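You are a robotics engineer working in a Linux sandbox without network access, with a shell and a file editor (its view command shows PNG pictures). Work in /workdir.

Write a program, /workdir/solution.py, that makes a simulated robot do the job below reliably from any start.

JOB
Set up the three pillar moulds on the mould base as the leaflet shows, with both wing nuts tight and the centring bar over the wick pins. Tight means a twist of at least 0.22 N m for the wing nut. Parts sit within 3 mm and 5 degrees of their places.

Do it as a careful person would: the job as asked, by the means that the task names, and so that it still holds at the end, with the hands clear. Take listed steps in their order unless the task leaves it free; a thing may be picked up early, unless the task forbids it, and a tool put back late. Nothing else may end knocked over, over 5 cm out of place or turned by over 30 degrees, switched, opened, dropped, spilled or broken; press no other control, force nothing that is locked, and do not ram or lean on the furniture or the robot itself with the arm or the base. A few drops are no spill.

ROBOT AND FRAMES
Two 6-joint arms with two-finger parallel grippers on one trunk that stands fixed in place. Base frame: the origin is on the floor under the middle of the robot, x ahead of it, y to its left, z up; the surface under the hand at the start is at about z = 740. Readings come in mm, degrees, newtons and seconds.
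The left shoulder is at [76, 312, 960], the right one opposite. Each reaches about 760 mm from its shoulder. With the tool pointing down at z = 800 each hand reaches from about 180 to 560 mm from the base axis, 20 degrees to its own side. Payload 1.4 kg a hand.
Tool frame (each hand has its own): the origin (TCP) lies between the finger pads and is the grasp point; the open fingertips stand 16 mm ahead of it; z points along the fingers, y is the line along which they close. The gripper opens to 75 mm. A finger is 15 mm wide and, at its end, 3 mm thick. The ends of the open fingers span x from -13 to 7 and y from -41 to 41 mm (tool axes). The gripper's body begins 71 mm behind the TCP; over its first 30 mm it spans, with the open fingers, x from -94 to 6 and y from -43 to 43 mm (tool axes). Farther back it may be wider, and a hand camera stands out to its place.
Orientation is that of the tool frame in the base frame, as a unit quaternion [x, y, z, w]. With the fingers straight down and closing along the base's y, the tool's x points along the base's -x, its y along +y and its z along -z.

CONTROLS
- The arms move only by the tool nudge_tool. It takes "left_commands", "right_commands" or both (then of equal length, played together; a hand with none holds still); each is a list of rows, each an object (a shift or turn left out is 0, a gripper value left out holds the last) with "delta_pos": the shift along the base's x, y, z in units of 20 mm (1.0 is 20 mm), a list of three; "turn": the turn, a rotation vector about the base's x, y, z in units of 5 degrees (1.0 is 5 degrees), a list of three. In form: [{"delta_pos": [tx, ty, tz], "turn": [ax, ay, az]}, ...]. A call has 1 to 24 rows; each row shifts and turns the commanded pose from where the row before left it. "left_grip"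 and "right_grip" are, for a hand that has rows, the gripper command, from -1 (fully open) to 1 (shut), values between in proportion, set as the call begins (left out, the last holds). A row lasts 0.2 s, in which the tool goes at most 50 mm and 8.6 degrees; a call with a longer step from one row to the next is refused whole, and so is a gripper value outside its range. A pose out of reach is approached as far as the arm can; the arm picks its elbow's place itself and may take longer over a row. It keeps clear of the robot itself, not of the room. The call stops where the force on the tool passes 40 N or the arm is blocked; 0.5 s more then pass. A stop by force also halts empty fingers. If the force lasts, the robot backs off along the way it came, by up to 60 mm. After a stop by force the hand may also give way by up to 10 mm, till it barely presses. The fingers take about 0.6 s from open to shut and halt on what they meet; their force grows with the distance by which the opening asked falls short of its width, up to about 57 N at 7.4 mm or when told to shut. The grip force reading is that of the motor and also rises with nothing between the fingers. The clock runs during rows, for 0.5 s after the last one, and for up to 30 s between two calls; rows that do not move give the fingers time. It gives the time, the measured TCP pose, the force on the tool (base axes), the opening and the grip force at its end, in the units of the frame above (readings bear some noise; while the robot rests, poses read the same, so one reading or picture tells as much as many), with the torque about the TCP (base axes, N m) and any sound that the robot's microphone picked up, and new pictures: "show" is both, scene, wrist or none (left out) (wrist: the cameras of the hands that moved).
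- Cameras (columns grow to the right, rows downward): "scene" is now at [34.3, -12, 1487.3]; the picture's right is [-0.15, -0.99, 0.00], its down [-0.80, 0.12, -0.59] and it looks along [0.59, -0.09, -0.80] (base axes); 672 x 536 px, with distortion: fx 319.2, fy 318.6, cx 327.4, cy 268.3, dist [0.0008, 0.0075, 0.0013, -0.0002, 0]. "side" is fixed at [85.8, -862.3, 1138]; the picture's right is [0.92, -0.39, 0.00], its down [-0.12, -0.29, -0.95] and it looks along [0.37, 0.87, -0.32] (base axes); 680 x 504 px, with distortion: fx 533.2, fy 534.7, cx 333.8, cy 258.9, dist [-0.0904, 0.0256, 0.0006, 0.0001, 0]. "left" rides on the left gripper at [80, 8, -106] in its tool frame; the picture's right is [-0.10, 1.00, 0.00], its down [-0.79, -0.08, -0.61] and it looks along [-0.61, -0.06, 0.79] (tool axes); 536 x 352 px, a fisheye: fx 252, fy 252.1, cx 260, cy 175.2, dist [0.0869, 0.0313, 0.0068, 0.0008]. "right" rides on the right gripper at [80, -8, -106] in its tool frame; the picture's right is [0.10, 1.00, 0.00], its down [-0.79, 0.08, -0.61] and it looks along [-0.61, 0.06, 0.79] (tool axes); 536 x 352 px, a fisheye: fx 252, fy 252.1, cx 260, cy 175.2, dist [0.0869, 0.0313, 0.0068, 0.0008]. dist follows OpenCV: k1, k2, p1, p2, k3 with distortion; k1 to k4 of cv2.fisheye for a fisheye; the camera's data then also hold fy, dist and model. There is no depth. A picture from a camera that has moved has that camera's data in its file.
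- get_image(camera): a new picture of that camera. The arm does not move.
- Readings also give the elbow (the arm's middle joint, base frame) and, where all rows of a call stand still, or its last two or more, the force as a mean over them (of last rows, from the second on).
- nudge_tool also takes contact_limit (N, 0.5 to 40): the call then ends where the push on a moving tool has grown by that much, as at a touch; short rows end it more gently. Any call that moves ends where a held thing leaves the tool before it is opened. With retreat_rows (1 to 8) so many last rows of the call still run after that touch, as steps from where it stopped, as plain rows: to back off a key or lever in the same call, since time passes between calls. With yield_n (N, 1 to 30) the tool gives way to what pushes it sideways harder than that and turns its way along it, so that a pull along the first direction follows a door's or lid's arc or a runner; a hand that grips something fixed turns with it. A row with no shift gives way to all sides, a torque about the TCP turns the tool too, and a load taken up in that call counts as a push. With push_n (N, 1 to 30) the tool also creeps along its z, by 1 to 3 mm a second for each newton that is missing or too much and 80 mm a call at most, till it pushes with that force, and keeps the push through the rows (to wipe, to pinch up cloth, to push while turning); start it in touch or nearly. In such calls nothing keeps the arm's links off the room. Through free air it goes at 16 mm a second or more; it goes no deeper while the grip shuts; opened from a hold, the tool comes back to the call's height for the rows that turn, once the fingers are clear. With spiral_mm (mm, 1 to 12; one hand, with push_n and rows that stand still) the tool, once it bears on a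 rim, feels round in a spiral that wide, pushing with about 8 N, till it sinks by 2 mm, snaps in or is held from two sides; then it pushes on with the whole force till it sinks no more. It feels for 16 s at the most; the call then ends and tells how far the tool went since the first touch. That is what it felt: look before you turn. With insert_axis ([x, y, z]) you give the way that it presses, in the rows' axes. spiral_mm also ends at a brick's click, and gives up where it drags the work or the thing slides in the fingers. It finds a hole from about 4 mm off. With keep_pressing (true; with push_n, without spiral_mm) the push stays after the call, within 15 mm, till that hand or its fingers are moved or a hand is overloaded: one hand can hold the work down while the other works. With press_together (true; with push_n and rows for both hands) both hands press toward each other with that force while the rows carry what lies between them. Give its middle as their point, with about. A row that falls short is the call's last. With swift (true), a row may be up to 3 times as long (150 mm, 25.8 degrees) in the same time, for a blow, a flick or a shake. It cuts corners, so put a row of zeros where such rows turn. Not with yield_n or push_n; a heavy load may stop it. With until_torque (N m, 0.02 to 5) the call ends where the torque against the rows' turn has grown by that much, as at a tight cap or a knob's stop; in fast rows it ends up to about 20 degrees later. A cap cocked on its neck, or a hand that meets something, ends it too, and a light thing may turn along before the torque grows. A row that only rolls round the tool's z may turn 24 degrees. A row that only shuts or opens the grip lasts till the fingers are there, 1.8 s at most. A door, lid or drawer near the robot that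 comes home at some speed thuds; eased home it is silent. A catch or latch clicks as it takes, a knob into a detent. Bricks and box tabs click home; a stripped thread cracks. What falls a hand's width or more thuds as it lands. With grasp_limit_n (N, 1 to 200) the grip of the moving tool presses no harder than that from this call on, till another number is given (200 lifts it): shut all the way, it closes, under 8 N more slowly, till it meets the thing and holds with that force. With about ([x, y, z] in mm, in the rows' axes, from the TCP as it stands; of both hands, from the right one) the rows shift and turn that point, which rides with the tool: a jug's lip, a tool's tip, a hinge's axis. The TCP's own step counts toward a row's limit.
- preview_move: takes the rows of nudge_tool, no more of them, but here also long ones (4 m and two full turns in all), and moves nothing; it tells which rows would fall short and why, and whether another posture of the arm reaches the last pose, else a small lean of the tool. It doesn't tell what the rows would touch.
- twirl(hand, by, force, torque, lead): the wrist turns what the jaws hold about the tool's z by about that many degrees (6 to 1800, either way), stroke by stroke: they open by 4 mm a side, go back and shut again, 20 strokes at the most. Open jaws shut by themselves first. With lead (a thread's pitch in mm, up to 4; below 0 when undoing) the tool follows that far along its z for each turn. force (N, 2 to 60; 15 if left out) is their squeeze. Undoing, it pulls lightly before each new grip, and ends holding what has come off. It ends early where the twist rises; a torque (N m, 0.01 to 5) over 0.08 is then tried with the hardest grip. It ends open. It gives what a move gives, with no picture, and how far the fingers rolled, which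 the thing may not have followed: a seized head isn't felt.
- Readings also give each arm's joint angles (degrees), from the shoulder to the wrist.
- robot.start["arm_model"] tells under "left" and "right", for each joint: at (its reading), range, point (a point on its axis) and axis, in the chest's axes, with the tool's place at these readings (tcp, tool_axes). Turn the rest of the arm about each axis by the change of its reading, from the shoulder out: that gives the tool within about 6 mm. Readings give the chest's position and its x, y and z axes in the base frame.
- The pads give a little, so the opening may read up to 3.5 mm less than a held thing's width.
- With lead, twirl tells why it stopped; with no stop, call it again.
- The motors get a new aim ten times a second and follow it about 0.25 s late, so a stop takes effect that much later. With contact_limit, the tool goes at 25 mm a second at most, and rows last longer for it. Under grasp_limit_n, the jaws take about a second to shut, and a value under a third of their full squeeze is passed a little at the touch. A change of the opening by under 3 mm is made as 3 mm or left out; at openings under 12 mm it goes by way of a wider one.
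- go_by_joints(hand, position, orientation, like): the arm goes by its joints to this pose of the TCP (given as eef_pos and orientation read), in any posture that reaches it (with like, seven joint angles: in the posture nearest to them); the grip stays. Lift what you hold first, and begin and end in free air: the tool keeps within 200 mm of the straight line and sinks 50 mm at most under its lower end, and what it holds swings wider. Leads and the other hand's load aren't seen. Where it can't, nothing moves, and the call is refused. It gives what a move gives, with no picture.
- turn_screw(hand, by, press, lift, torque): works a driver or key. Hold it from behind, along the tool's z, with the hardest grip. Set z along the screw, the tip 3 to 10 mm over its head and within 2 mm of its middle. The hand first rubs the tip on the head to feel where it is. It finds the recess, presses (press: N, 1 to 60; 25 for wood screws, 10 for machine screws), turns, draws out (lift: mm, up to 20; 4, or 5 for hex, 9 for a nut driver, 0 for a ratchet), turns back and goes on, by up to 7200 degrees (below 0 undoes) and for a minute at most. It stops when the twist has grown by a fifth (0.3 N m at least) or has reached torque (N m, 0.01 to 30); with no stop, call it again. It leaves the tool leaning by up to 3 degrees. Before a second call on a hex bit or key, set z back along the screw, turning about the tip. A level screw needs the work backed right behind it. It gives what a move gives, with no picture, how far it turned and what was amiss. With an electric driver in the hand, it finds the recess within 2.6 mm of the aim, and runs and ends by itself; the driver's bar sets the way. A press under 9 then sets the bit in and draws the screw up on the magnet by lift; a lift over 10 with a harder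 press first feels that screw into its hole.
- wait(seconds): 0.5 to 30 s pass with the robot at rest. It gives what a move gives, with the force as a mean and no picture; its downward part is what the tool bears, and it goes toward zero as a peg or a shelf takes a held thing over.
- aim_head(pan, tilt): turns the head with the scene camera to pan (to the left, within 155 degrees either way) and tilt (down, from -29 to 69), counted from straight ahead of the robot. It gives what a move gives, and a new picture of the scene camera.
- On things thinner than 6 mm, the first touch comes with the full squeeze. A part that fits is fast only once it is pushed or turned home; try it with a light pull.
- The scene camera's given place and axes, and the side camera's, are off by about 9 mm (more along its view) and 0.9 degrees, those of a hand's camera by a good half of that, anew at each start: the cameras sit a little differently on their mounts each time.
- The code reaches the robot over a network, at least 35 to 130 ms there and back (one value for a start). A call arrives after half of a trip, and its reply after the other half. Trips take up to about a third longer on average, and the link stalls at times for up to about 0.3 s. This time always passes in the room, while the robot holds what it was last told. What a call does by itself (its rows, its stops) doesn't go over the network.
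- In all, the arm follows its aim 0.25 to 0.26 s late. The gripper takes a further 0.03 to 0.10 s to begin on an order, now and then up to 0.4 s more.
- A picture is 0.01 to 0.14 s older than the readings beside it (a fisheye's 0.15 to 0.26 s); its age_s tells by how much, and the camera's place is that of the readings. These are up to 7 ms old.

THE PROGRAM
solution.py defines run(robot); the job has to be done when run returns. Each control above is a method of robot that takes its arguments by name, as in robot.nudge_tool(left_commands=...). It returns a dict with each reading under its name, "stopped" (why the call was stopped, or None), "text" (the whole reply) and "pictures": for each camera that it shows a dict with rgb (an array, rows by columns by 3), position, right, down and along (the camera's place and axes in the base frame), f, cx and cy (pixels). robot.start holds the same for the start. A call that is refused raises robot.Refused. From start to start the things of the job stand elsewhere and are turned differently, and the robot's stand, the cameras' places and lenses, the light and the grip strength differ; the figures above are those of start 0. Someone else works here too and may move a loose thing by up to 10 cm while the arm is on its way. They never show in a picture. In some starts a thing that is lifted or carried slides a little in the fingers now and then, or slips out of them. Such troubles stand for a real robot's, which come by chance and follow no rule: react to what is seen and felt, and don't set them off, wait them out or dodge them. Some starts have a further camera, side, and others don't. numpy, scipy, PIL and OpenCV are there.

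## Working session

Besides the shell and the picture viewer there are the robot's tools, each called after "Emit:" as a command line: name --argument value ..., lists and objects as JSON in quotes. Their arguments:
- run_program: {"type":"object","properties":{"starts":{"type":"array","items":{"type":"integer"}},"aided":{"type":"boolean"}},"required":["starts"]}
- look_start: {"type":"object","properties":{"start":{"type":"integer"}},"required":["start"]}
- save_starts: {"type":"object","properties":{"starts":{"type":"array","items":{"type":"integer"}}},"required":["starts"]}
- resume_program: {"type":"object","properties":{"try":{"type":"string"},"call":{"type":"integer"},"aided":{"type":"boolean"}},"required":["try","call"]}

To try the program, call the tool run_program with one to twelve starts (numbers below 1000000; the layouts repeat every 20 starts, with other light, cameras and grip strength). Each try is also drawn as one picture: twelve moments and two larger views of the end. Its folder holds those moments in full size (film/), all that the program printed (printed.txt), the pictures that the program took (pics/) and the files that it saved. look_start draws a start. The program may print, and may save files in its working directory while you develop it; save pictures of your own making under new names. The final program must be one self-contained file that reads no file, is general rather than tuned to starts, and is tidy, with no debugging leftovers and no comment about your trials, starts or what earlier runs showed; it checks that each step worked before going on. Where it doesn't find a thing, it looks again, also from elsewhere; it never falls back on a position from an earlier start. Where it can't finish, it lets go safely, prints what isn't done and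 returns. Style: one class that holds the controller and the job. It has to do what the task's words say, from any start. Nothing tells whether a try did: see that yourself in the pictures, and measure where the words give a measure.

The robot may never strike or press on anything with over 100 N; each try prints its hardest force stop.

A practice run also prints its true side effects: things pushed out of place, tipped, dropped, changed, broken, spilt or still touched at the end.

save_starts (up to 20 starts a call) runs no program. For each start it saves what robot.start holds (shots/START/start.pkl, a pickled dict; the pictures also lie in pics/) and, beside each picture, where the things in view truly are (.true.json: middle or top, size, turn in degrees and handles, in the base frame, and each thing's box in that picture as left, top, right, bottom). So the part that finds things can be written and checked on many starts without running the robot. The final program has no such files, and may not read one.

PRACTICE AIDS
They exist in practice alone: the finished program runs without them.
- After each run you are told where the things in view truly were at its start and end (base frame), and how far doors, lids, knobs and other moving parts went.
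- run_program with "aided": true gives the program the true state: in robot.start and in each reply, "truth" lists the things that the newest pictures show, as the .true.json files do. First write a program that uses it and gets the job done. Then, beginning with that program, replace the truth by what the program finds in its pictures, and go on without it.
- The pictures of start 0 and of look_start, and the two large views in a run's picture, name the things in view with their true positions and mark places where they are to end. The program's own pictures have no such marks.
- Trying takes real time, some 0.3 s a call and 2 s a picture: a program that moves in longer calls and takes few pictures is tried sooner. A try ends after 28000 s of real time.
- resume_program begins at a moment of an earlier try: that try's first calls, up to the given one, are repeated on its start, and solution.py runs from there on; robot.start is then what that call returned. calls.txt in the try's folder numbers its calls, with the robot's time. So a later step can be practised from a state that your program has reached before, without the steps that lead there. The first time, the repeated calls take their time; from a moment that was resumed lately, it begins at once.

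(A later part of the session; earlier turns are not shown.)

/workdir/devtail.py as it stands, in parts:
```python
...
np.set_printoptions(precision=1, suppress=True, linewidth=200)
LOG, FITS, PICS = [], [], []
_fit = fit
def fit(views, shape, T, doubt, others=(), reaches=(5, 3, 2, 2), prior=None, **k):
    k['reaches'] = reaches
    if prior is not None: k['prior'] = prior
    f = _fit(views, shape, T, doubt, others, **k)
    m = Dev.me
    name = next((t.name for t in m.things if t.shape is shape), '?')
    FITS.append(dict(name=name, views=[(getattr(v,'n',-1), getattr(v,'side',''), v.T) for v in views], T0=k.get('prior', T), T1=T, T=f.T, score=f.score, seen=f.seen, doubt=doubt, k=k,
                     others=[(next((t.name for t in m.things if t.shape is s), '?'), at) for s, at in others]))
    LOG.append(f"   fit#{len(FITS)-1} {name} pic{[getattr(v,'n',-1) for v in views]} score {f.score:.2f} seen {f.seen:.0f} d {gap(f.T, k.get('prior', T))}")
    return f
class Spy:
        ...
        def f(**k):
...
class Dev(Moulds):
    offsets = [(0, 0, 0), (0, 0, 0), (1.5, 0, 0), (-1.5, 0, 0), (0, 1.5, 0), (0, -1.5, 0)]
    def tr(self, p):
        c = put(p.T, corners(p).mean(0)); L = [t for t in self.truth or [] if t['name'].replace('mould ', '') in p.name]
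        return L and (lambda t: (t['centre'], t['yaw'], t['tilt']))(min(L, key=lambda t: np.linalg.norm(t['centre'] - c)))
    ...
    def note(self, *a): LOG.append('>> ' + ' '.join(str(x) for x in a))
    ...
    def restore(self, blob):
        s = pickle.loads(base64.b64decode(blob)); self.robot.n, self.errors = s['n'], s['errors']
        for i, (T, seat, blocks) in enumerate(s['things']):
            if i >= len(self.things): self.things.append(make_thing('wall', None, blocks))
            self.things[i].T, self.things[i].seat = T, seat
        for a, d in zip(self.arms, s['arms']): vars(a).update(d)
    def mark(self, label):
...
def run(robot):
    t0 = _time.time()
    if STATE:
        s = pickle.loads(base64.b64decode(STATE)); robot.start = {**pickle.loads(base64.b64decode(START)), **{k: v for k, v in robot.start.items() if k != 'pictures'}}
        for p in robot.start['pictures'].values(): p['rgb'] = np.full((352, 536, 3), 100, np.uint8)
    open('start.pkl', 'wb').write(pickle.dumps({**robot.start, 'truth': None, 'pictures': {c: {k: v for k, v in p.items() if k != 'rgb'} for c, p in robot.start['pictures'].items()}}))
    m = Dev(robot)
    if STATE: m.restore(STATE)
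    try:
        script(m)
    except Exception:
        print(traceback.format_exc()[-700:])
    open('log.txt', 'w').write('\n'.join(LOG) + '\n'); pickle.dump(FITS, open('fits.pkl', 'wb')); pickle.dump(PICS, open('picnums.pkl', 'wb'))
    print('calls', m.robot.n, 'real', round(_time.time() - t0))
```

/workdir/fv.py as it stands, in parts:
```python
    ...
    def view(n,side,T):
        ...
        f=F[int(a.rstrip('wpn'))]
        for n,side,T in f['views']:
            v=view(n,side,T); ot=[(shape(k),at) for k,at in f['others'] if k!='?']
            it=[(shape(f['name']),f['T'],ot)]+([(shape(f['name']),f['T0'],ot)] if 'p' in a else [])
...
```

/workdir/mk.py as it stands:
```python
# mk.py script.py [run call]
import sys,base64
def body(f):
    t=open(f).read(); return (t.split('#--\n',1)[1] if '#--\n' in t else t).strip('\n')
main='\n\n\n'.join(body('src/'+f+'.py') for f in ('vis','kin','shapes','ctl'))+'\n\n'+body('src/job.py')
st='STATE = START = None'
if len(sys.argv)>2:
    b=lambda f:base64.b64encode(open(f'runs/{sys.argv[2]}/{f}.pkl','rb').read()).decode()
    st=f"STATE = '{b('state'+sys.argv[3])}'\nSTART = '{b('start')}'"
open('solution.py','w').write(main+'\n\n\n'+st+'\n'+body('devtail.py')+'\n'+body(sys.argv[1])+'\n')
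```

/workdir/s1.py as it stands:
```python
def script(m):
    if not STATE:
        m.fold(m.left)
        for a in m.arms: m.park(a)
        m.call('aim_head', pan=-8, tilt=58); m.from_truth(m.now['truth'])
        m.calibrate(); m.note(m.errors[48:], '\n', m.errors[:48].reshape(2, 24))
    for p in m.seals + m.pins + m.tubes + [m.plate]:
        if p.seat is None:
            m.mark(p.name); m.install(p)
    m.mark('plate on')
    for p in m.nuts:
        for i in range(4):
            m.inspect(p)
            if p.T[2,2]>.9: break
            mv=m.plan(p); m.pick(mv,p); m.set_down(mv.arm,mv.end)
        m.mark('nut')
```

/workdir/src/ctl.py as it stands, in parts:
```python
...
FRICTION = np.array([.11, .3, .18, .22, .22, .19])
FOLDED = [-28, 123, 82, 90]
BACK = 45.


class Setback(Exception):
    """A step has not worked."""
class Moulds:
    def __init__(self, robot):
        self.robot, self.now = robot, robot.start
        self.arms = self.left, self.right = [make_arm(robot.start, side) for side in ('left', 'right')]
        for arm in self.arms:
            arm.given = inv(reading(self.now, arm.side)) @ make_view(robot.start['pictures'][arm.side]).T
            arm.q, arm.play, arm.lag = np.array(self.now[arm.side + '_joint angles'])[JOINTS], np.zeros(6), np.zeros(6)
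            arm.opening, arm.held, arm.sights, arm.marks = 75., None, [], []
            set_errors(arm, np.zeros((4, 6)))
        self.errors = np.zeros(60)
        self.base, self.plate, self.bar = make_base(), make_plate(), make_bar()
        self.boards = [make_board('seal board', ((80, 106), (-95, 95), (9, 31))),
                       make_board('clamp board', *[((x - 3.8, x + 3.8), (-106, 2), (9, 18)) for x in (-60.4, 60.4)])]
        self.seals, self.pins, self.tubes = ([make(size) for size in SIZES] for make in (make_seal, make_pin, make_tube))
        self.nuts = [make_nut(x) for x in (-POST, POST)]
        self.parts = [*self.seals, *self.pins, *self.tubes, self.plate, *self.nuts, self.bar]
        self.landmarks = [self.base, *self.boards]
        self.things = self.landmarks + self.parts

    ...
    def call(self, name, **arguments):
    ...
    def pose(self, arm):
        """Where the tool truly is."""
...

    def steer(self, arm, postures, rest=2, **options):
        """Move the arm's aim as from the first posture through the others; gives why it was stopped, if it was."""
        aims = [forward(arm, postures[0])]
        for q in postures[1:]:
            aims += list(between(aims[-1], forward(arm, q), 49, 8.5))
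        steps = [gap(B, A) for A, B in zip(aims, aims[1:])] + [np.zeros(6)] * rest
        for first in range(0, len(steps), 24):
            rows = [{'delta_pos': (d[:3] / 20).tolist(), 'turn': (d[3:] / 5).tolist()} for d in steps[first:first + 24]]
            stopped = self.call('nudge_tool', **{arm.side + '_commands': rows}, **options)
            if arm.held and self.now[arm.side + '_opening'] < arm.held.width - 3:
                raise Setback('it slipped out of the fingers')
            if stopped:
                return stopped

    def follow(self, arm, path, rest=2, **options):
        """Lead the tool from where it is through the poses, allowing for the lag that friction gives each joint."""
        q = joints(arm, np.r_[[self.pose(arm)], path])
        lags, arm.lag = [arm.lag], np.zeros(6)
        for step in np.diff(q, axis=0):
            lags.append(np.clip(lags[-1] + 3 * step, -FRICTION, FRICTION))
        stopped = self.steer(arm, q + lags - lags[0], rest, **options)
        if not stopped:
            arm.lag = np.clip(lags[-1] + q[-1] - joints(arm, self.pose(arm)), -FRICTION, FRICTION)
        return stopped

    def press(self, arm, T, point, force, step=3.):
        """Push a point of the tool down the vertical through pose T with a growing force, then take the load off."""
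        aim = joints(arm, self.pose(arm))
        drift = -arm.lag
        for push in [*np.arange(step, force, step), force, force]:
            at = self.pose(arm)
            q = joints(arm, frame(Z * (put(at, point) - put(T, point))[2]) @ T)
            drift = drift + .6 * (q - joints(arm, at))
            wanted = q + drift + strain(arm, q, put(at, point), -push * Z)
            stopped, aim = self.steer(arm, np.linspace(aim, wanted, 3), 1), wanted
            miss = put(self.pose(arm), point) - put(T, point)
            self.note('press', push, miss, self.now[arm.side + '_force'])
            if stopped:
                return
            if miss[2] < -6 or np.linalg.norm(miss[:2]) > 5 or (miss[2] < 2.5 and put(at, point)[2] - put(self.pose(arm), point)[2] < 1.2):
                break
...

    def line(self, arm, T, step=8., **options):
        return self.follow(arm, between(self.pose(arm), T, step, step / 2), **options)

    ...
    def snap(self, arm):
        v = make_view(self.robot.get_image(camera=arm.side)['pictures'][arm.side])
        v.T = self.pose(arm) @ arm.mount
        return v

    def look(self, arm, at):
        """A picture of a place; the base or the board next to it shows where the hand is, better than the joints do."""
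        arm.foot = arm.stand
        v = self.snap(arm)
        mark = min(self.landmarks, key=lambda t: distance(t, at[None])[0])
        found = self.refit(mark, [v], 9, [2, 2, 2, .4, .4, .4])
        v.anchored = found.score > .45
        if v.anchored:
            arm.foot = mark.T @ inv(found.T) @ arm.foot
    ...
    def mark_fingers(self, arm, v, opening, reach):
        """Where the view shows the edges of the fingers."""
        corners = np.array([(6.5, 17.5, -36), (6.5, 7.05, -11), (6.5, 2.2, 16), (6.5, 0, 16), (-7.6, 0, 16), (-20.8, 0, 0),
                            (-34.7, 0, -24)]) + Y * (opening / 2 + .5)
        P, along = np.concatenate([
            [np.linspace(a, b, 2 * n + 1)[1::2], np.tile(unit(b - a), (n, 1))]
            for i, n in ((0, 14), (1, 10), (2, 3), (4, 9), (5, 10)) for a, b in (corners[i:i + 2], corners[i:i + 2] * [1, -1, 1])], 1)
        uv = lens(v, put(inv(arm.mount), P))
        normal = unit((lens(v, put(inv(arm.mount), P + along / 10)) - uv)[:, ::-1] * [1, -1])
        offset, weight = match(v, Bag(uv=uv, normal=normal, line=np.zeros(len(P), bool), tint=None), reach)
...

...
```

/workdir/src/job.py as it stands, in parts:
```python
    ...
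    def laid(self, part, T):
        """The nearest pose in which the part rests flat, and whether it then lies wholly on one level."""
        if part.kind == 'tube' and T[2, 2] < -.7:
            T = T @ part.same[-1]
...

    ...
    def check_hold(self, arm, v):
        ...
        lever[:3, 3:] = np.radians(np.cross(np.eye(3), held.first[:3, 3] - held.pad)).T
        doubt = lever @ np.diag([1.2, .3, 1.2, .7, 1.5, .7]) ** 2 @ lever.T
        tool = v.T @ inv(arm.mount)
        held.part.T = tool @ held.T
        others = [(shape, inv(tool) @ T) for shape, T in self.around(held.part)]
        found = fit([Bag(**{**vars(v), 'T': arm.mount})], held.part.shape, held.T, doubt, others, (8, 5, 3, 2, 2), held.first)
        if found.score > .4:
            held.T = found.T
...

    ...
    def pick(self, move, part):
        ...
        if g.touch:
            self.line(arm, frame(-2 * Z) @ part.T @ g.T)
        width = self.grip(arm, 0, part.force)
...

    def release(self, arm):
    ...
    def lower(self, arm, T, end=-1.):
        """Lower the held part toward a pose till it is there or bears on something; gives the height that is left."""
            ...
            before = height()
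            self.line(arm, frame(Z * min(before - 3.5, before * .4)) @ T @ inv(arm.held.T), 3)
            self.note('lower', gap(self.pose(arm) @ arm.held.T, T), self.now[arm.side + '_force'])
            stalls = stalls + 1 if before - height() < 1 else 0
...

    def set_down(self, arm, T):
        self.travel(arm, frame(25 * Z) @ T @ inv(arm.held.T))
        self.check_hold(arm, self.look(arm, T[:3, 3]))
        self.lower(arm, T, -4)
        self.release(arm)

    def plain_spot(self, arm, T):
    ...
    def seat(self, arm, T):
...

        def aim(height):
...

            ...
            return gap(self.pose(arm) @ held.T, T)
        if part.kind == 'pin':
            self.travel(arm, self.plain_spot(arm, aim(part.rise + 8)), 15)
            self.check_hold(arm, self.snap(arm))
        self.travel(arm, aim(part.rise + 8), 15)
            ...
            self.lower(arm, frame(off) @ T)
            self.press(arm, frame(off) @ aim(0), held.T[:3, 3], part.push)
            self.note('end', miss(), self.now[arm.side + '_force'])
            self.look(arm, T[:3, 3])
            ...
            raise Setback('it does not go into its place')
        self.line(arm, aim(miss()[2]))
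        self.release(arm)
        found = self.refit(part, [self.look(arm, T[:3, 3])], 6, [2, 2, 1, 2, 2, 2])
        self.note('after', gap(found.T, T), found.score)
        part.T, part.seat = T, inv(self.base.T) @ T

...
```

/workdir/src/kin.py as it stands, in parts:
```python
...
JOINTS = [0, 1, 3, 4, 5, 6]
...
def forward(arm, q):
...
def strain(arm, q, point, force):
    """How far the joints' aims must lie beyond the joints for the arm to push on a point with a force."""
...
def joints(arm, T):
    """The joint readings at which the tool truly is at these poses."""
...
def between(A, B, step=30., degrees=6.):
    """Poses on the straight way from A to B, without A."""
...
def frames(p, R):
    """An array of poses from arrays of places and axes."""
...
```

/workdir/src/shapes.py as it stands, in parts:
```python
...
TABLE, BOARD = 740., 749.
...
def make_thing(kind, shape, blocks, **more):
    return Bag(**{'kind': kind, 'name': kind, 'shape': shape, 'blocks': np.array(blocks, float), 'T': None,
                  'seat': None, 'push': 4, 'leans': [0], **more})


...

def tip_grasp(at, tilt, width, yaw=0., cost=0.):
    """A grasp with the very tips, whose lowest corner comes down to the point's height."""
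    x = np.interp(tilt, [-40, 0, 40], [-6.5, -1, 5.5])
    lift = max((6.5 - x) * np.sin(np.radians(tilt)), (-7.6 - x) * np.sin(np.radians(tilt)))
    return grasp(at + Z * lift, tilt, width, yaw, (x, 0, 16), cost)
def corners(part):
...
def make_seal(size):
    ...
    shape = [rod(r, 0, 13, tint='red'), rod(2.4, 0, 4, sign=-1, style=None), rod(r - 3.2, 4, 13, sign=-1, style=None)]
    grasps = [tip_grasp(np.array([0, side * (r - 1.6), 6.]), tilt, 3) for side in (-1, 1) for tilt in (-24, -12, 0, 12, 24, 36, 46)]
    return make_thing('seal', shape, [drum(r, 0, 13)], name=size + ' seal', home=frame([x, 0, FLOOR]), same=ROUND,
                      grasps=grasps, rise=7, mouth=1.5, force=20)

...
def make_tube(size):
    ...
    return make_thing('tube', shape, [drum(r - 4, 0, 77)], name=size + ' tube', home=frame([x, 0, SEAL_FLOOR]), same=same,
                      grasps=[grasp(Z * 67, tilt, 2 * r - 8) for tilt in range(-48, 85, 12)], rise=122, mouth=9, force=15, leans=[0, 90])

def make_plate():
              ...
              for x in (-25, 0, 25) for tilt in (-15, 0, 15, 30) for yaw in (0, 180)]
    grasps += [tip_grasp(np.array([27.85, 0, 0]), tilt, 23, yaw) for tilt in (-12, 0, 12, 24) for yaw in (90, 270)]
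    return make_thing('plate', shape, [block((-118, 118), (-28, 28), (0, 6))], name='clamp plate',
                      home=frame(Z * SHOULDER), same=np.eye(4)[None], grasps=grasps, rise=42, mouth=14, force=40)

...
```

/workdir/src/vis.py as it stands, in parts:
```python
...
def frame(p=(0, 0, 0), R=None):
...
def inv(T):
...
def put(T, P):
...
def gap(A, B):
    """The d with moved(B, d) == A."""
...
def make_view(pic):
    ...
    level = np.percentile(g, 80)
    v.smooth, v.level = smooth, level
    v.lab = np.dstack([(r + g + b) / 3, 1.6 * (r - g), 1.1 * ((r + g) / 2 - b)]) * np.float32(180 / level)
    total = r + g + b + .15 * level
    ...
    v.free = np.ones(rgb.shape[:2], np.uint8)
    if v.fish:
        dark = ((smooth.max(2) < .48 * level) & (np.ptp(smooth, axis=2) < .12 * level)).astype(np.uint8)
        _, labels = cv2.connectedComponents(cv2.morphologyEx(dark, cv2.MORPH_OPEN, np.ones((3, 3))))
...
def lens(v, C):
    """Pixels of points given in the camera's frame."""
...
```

```bash
cd /workdir && sed -n '/MARK large seal/,/MARK medium seal/p' runs/022_start1/log.txt | tail -24 | cut -c1-140;  sed -n '/MARK small wick/,/MARK large tube/p' runs/022_start1/log.txt | grep -E "fit#|>>" | cut -c1-120
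```

```text
   fit#39 large seal pic[94] score 0.51 seen 73 d [ 0.3 -0.1 -0.9  0.2  0.6 -0. ]
95 199.2 nudge l n3  [348.3 -57.  790.3] F[-0.7  0.7 -0.3] o3.5 
96 200.3 nudge l n3  [348.7 -56.3 790.1] F[0.  0.6 0.5] o3.5 
97 201.5 nudge l n3  [349.8 -54.7 789.4] F[ 0.5 -0.6  1.2] o3.5 
>> hover [ 0.2  0.2  4.5  0.  -0.2 -0.2]
98 203.0 nudge l n4  [349.3 -54.9 785.5] F[0.2 0.5 0.2] o3.5 
>> lower [-0.3  0.1  0.7  0.1  0.  -0.1] [0.2, 0.5, 0.2]
99 204.3 nudge l n4  [349.3 -55.  785.2] F[-0.1 -0.3  3.8] o3.5 
>> lower [0.4 0.5 0.4 0.1 0.  0. ] [-0.1, -0.3, 3.8]
100 205.7 nudge l n4  [348.7 -55.5 785. ] F[-0.7  0.3  4.3] o3.5 
>> lower [-1.  -0.6  0.3 -0.1  0.3 -0. ] [-0.7, 0.3, 4.3]
101 206.9 nudge l n3  [349.4 -54.9 784.5] F[-0.3  1.   5.6] o3.5 
>> press 3.0 [-0.2 -0.  -0.2] [-0.3, 1.0, 5.6]
102 208.9 nudge l n7  [348.6 -55.6 784.9] F[0.2 1.  4.2] o3.5 
>> end [-1.1 -0.8  0.2 -0.3  0.1 -0. ] [0.2, 1.0, 4.2]
   fit#40 base pic[103] score 0.54 seen 1270 d [-1.3 -0.4  0.   0.1 -0.1  0. ]
104 210.2 nudge l n3  [348.3 -56.  784.9] F[-2.   1.9  4.6] o3.5 
105 211.6 nudge l n1 {'left_grip': 0.6266666666666667, 'grasp_limit_n': 200} [349.  -55.7 785.6] F[-0.5  0.6 -1.1] o14.5 
106 213.7 nudge l n7  [340.7 -45.5 815.5] F[ 0.8  0.3 -1.2] o14.5 
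   fit#41 base pic[107] score 0.60 seen 1329 d [-1.1 -1.1  0.6 -0.2 -0.2 -0.1]
   fit#42 large seal pic[107] score 0.80 seen 161 d [-0.1 -4.2  1.3 -2.4  0.3  0. ]
>> after [-0.3 -4.3  2.2 -2.5  0.5  0. ] 0.7986692425756042
108 215.0 wait r n0 {'seconds': 0.5} [ 117.3 -398.8  989.2] F[ 0.3 -1.5  0.4] o75.0 
== MARK medium seal call 108
   fit#95 seal board pic[261] score 0.70 seen 705 d [-0.8 -0.4 -0.4  0.2 -0.7  0. ]
   fit#96 seal board pic[263] score 0.74 seen 1232 d [ 0.3 -0.4  0.   0.3 -0.6  0.2]
   fit#97 small wick pin pic[261, 263] score 0.85 seen 485 d [ 1.2  2.2 -0.9  1.2 -0.1 -3.3]
   fit#98 small wick pin pic[261, 263] score 0.67 seen 618 d [ 0.1  0.2 -0.   0.9 -0.2 -0.7]
>> INSPECT small wick pin [531.  248.9 813.1] 1.0 False ([530.0, 248.0, 814.0], -87.0, 1)
>> PLAN small wick pin left cost 8.9 final True grasp 6 [531.2 250.2 750.1] [ 432.8 -132.6  745.9] tilts 26.0 26.0 0.0
   fit#99 seal board pic[266] score 0.64 seen 792 d [-0.2 -0.6 -0.7  0.1 -0.7 -0.2]
   fit#100 small wick pin pic[266] score 0.87 seen 266 d [ 3.6 -0.8 -0.1  0.2  0.   0.2]
   fit#101 small wick pin pic[275] score 0.87 seen 140 d [ 0.8 -0.4 -0.1  0.2  0.5 -0.1]
   fit#102 base pic[278] score 0.70 seen 696 d [-0.9 -0.3  1.   0.1  0.1  0.2]
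   fit#103 base pic[281] score 0.67 seen 713 d [-0.1  0.2  1.   0.1  0.1  0.1]
   fit#104 small seal pic[281] score 0.71 seen 147 d [ 0.3  0.9  0.   0.  -0.   0. ]
>> hover [ 1.2 -0.8 21.8 -0.2 -0.3 -0. ]
>> lower [ 0.7 -1.8 13.9 -0.5 -0.   0.1] [0.1, -1.5, 1.9]
>> lower [ 1.4 -1.1 13.2 -0.3 -0.1  0.2] [-4.6, 5.5, 2.2]
>> lower [ 1.6 -1.3 13.1 -0.5 -0.3  0.1] [0.6, -0.2, 4.8]
>> press 3.0 [ 0.7 -2.  12.5] [2.2, -0.1, 5.9]
>> press 6.0 [ 0.8 -1.4 11.6] [-0.3, -0.5, 10.3]
>> press 9.0 [ 0.3 -1.2 10.4] [-0.2, 1.8, 11.8]
>> press 12.0 [ 1.  -0.6  9.2] [-3.0, 1.9, 16.2]
>> press 15.0 [-0.4  0.1  8.4] [-0.5, 0.5, 16.7]
>> press 18.0 [-0.9  2.4  5.6] [0.6, 0.5, 21.1]
>> press 21.0 [-1.9  2.   4.1] [-2.1, 0.6, 24.8]
>> press 22 [-2.   3.2  0.9] [-3.1, 1.9, 26.2]
>> press 22 [-1.7  2.8 -0.7] [-2.1, 2.9, 26.9]
>> end [ 1.8 -3.4 -7.3 -0.5  0.1 -0.1] [-0.6, 0.2, 2.5]
   fit#105 base pic[299] score 0.63 seen 756 d [0.1 0.9 0.3 0.1 0.1 0.3]
   fit#106 base pic[303] score 0.65 seen 691 d [0.1 0.2 1.  0.  0.1 0.1]
   fit#107 small wick pin pic[303] score 0.69 seen 279 d [ 0.  -1.1  0.2  1.3  1.   0. ]
>> after [ 2.  -5.3 -6.   0.6  0.4 -0.3] 0.6909368294306424
```

```bash
cd /workdir && grep -E "fit#(3[0-9]) " runs/022_start1/log.txt | cut -c1-110; python fv.py 022_start1 4 320 35p 37p 39p 42p 38w 40w 41w 101p
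```

```text
   fit#30 seal board pic[75] score 0.84 seen 568 d [ 0.5  0.4 -1.2  0.1 -0.1  0. ]
   fit#31 seal board pic[77] score 0.70 seen 318 d [ 0.5  1.2 -0.1  0.2 -0.  -0.2]
   fit#32 large seal pic[75, 77] score 0.86 seen 446 d [-0.5 -0.5  1.3 -0.9  0.2  1.3]
   fit#33 large seal pic[75, 77] score 0.84 seen 446 d [ 0.1  0.3  0.4 -0.3  0.1 -0.8]
   fit#34 seal board pic[80] score 0.83 seen 582 d [ 0.7  0.7 -0.4  0.2 -0.2  0.2]
   fit#35 large seal pic[80] score 0.80 seen 237 d [ 0.3  0.   0.4  0.1  0.1 -0.1]
   fit#36 base pic[91] score 0.50 seen 1427 d [-0.3  0.4  1.  -0.1 -0.1  0.2]
   fit#37 large seal pic[91] score 0.53 seen 73 d [ 0.3 -0.1 -0.8  0.2  0.6 -0. ]
   fit#38 base pic[94] score 0.52 seen 1283 d [-0.6  0.1  0.8  0.  -0.2  0. ]
   fit#39 large seal pic[94] score 0.51 seen 73 d [ 0.3 -0.1 -0.9  0.2  0.6 -0. ]
```

View /workdir/v/a.png

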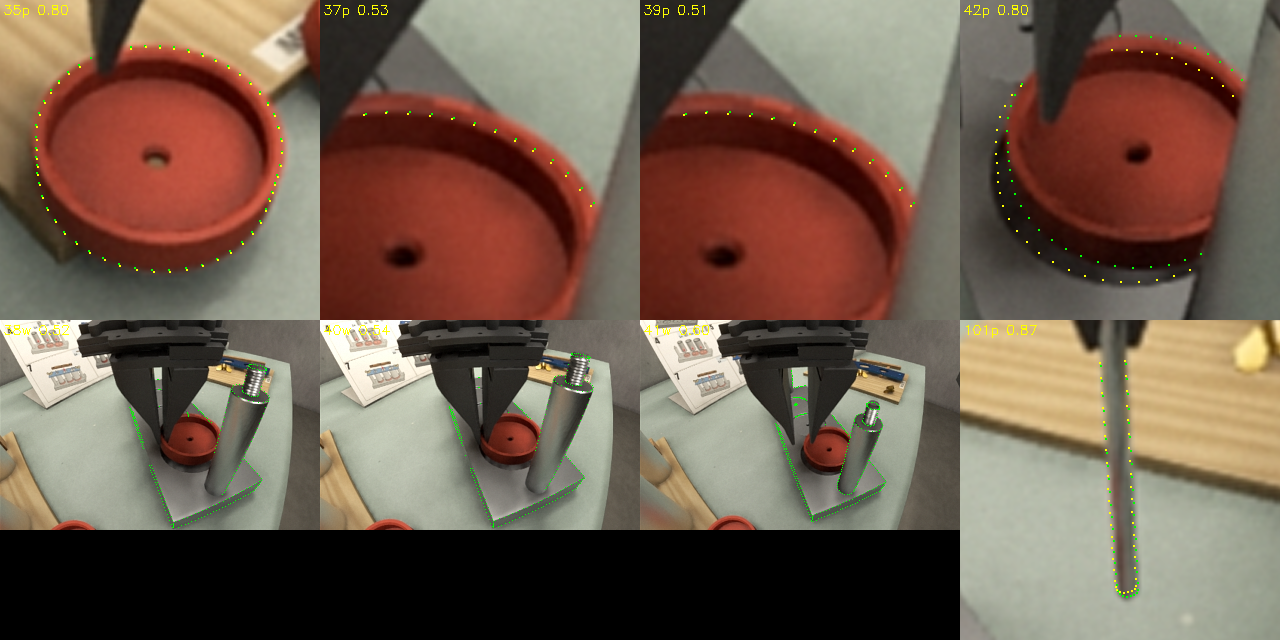

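```bash
cd /workdir && python - <<'E'
s=open('src/vis.py').read()
a=s.index("    if v.fish:\n        dark"); b=s.index("    return v\n\n\ndef lens")
s=s[:a]+s[b:]
s=s.replace("    v.smooth, v.level = smooth, level\n","    v.dark = (smooth.max(2) < .55 * level) & (np.ptp(smooth, axis=2) < .12 * level)\n")
open('src/vis.py','w').write(s)

s=open('src/ctl.py').read()
s=s.replace("BACK = 45.","BACK = 45.\nFINGER = np.array([(6.5, 17.5, -36), (6.5, 7.05, -11), (6.5, 2.2, 16), (6.5, 0, 16), (-7.6, 0, 16), (-20.8, 0, 0), (-34.7, 0, -24)])")
a=s.index("        corners = np.array([(6.5, 17.5"); b=s.index("        P, along = np.concatenate([")
s=s[:a]+"        corners = FINGER + Y * (opening / 2 + .5)\n"+s[b:]
s=s.replace('''        v.T = self.pose(arm) @ arm.mount
        return v

    def look(''','''        v.T = self.pose(arm) @ arm.mount
        hand = np.zeros_like(v.free)
        finger = np.r_[FINGER, [(-70, 0, -40), (6.5, 0, -71), (6.5, 32, -60)]] + Y * self.now[arm.side + '_opening'] / 2
        body = [(x, y, z) for x in (-94, 10) for y in (-75, 0, 75) for z in (-58, -110)]
        for points in (finger, finger * [1, -1, 1], body):
            cv2.fillConvexPoly(hand, cv2.convexHull(lens(v, put(inv(arm.mount), points)).astype(np.int32)), 1)
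        hand = cv2.morphologyEx(cv2.dilate(hand, np.ones((9, 9))) & v.dark, cv2.MORPH_OPEN, np.ones((3, 3)))
        v.free = 1 - cv2.dilate(hand, np.ones((7, 7)))
        return v

    def look(''')
s=s.replace("arm.q, arm.play, arm.lag = np.array(self.now[arm.side + '_joint angles'])[JOINTS], np.zeros(6), np.zeros(6)","arm.q = np.array(self.now[arm.side + '_joint angles'])[JOINTS]\n            arm.play, arm.lead = np.zeros((2, 6))")
a=s.index("    def steer("); b=s.index("    def line(")
s=s[:a]+'''    def steer(self, arm, postures, rest=2, **options):
        """Move the arm's aim as from the first posture through the others; gives why it was stopped, if it was."""
        aims = [forward(arm, postures[0])]
        for q in postures[1:]:
            aims += list(between(aims[-1], forward(arm, q), 49, 8.5))
        steps = [gap(B, A) for A, B in zip(aims, aims[1:])] + [np.zeros(6)] * rest
        lead, arm.lead = arm.lead + postures[-1] - postures[0] + joints(arm, self.pose(arm)), np.zeros(6)
        for first in range(0, len(steps), 24):
            rows = [{'delta_pos': (d[:3] / 20).tolist(), 'turn': (d[3:] / 5).tolist()} for d in steps[first:first + 24]]
            stopped = self.call('nudge_tool', **{arm.side + '_commands': rows}, **options)
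            if arm.held and self.now[arm.side + '_opening'] < arm.held.width - 3:
                raise Setback('it slipped out of the fingers')
            if stopped:
                return stopped
        arm.lead = lead - joints(arm, self.pose(arm))

    def follow(self, arm, path, rest=2, touch=False, **options):
        """Lead the tool from where it is through the poses, allowing for the lag that friction gives each joint."""
        q = joints(arm, np.r_[[self.pose(arm)], path])
        lags = [np.clip(arm.lead, -FRICTION, FRICTION)]
        for step in np.diff(q, axis=0):
            lags.append(np.clip(lags[-1] + 3 * step, -FRICTION, FRICTION))
        stopped = self.steer(arm, q + lags - lags[0], rest, **options)
        if not touch:
            arm.lead = np.clip(arm.lead, -FRICTION, FRICTION)
        return stopped

    def bear(self, arm, T, point, force, shake=0., drift=0.):
        """Aim at a pose so that the arm pushes there with a force, circling sideways so that nothing jams."""
        q = joints(arm, T)
        start, end = joints(arm, self.pose(arm)) + arm.lead, q + drift + strain(arm, q, put(T, point), force)
        way = np.linspace(start, end, 3)
        if shake:
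            radius = np.array([.5, 1, 1, 1, 1, 1, 1, .8, .6, .3, 0])[:, None] * shake
            a = np.radians(np.arange(len(radius)) * 60)
            circle = joints(arm, frames(T[:3, 3] + radius * np.c_[np.cos(a), np.sin(a), 0 * a], T[:3, :3])) - q
            way = np.r_[way[:2], end + circle]
        return self.steer(arm, way, 1)

    def relax(self, arm):
        """Take the load off the arm where it stands."""
        self.bear(arm, self.pose(arm), np.zeros(3), np.zeros(3))

'''+s[b:]
open('src/ctl.py','w').write(s)

s=open('src/job.py').read()
s=s.replace("        if part.kind == 'tube' and T[2, 2] < -.7:","        if part.kind == 'pin':\n            return frame([*put(T, Z * 30)[:2], BOARD + 2], T[:3, :3]), True\n        if part.kind == 'tube' and T[2, 2] < -.7:")
s=s.replace("frame([*put(T, Z * 30)[:2], BOARD + 2], T[:3, :3])","frame([*T[:2, 3], BOARD + 2], T[:3, :3])")
s=s.replace("""        found = fit([Bag(**{**vars(v), 'T': arm.mount})], held.part.shape, held.T, doubt, others, (8, 5, 3, 2, 2), held.first)
        if found.score > .4:""","""        own = Bag(**{**vars(v), 'T': arm.mount})
        found = max((fit([own], held.part.shape, frame(x * X) @ held.T, doubt, others, (6, 4, 3, 2, 2), held.first) for x in (0, -3, 3)),
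                    key=lambda f: f.score)
        if found.score > .4:""").replace("np.diag([1.2, .3, 1.2, .7, 1.5, .7])","np.diag(held.part.give)")
s=s.replace("self.line(arm, frame(-2 * Z) @ part.T @ g.T)","self.line(arm, frame(-2 * Z) @ part.T @ g.T, touch=True)")
s=s.replace("""T @ inv(arm.held.T), 3)
            self.note('lower'""","""T @ inv(arm.held.T), 3, touch=True)
            self.note('lower'""")
s=s.replace("    def set_down(",'''    def press(self, arm, T, force, shake):
        """Push the held part down toward a pose with a growing force; gives the height that is left."""
        held, drift = arm.held, np.zeros(6)
        miss = gap(self.pose(arm) @ held.T, T)
        for push in [*np.arange(4, force, 3), force, force]:
            before, goal = miss[2], frame(Z * miss[2]) @ T @ inv(held.T)
            drift += .5 * (joints(arm, goal) - joints(arm, self.pose(arm))) * (push > 4)
            stopped = self.bear(arm, goal, held.T[:3, 3], -push * Z, shake, drift)
            miss = gap(self.pose(arm) @ held.T, T)
            self.note('press', push, miss, self.now[arm.side + '_force'])
            if stopped or miss[2] < -6 or np.linalg.norm(miss[:2]) > 6 or (miss[2] < 1.5 and before - miss[2] < 1.2):
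                break
        self.relax(arm)
        return gap(self.pose(arm) @ held.T, T)[2]

    def set_down(''')
s=s.replace("        self.lower(arm, T, -4)\n        self.release(arm)","        self.lower(arm, T, -4)\n        self.relax(arm)\n        self.release(arm)")
s=s.replace("            self.press(arm, frame(off) @ aim(0), held.T[:3, 3], part.push)\n","            self.press(arm, frame(off) @ T, part.push, part.shake)\n")
s=s.replace("        self.line(arm, aim(miss()[2]))\n","")
s=s.replace("found.score)\n        part.T, part.seat","found.score, self.tr(part))\n        part.T, part.seat")
s=s.replace("        held.part.T = tool @ held.T\n\n","        held.part.T = tool @ held.T\n        self.note('HOLD', put(held.part.T, Z * np.ptp(corners(held.part)[:, 2]) / 2), self.tr(held.part))\n\n")
open('src/job.py','w').write(s)

s=open('src/shapes.py').read()
s=s.replace("'push': 4, 'leans': [0], **more","'push': 4, 'shake': 3, 'leans': [0], 'give': [1.2, .3, 1.2, .7, 1.5, .7], **more")
s=s.replace("def tip_grasp(at, tilt, width, yaw=0., cost=0.):","def tip_grasp(at, tilt, width, yaw=0., cost=0., middle=False):")
s=s.replace("    x = np.interp(tilt, [-40, 0, 40], [-6.5, -1, 5.5])\n","    x = np.interp(tilt, [-40, 0, 40], [-7, -2.5, 3] if middle else [-6.5, -1, 5.5])\n")
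s=s.replace("6.]), tilt, 3) for","6.]), tilt, 3, middle=True) for").replace("[27.85, 0, 0]), tilt, 23, yaw)","[27.85, 0, 0]), tilt, 23, yaw, middle=True)")
s=s.replace("rise=7, mouth=1.5, force=20)","rise=7, mouth=1.5, force=20, give=[2.5, .4, 1.2, 2, 2, .5])")
s=s.replace("rise=122, mouth=9, force=15,","rise=122, mouth=9, force=15, shake=5,")
s=s.replace("rise=42, mouth=14, force=40)","rise=42, mouth=14, force=40, shake=5)")
open('src/shapes.py','w').write(s)
s=open('devtail.py').read()
s=s.replace("    def tr(self, p):","    def bear(self, arm, *a):\n        r = super().bear(arm, *a); BEAR.append((arm.side, arm.q, arm.lead, self.now[arm.side + '_force'], self.now[arm.side + '_ft_torque'], a[2])); return r\n    def tr(self, p):")
s=s.replace("LOG, FITS, PICS = [], [], []","LOG, FITS, PICS, BEAR = [], [], [], []").replace("pickle.dump(PICS,","pickle.dump(BEAR, open('bear.pkl', 'wb')); pickle.dump(PICS,")
s=s.replace("for a, d in zip(self.arms, s['arms']): vars(a).update(d)","for a, d in zip(self.arms, s['arms']): vars(a).update(d); a.lead = d.get('lead', np.zeros(6))")
s=s.replace("T0=k.get('prior', T)","free=[np.packbits(v.free) for v in views], T0=k.get('prior', T)")
open('devtail.py','w').write(s)
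s=open('fv.py').read()
s=s.replace("for n,side,T in f['views']:\n            v=view(n,side,T);","for j,(n,side,T) in enumerate(f['views']):\n            v=view(n,side,T); v.free=np.unpackbits(f['free'][j]).reshape(v.free.shape) if 'free' in f else v.free;")
open('fv.py','w').write(s)
E
grep -n "smooth\|\.level\b\|v\.hand" src/*.py | grep -v "^src/vis"; python mk.py s1.py && python fake.py 1 | tail -4; python mk.py s1.py 022_start1 73
```

```text
    raise Setback('it is not where it was')
solution.Setback: it is not where it was

calls 406 real 46
```

```bash
cd /workdir; ls; wc -l src/*.py devtail.py s1.py mk.py; ls runs | tail -30
```

```text
003_start18.pkl
003_start5.pkl
D.pkl
G.pkl
H.pkl
N.pkl
build.py
cam.py
dev.py
devtail.py
fake.py
fv.py
layouts.txt
lib0.py
mk.py
mont.py
nutfit.pkl
old_vis.py
pics
pv.py
runs
s1.py
s2.py
s3.py
s4.py
s5.py
s6.py
shots
solution.py
src
src_old1
start0
t1.py
t10.py
t11.py
t12.py
t13.py
t14.py
t15.py
t16.py
t17.py
t18.py
t19.py
t2.py
t20.py
t21.py
t22.py
t23.py
t24.py
t25.py
t26.py
t3.py
t4.py
t5.py
t6.py
t7.py
t8.py
t9.py
t_list.py
t_list2.py
t_plan.py
tmp
v
x1.py
x2.py
x3.py
  275 src/ctl.py
  294 src/job.py
  178 src/kin.py
  119 src/shapes.py
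  282 src/vis.py
   85 devtail.py
   16 s1.py
   10 mk.py
 1259 total
004_start5
005_start5
006_start0
007_start19
008_start1
008_start14
008_start5
008_start9
009_start12
009_start16
009_start7
009_start9
010_start12
011_start12
011_start16
011_start29
011_start7
012_start1
013_start1
014_start1
015_start1
015_start14
015_start3
016_start1
017_start1
018_start1
019_start1
020_start1
021_start1
022_start1
```

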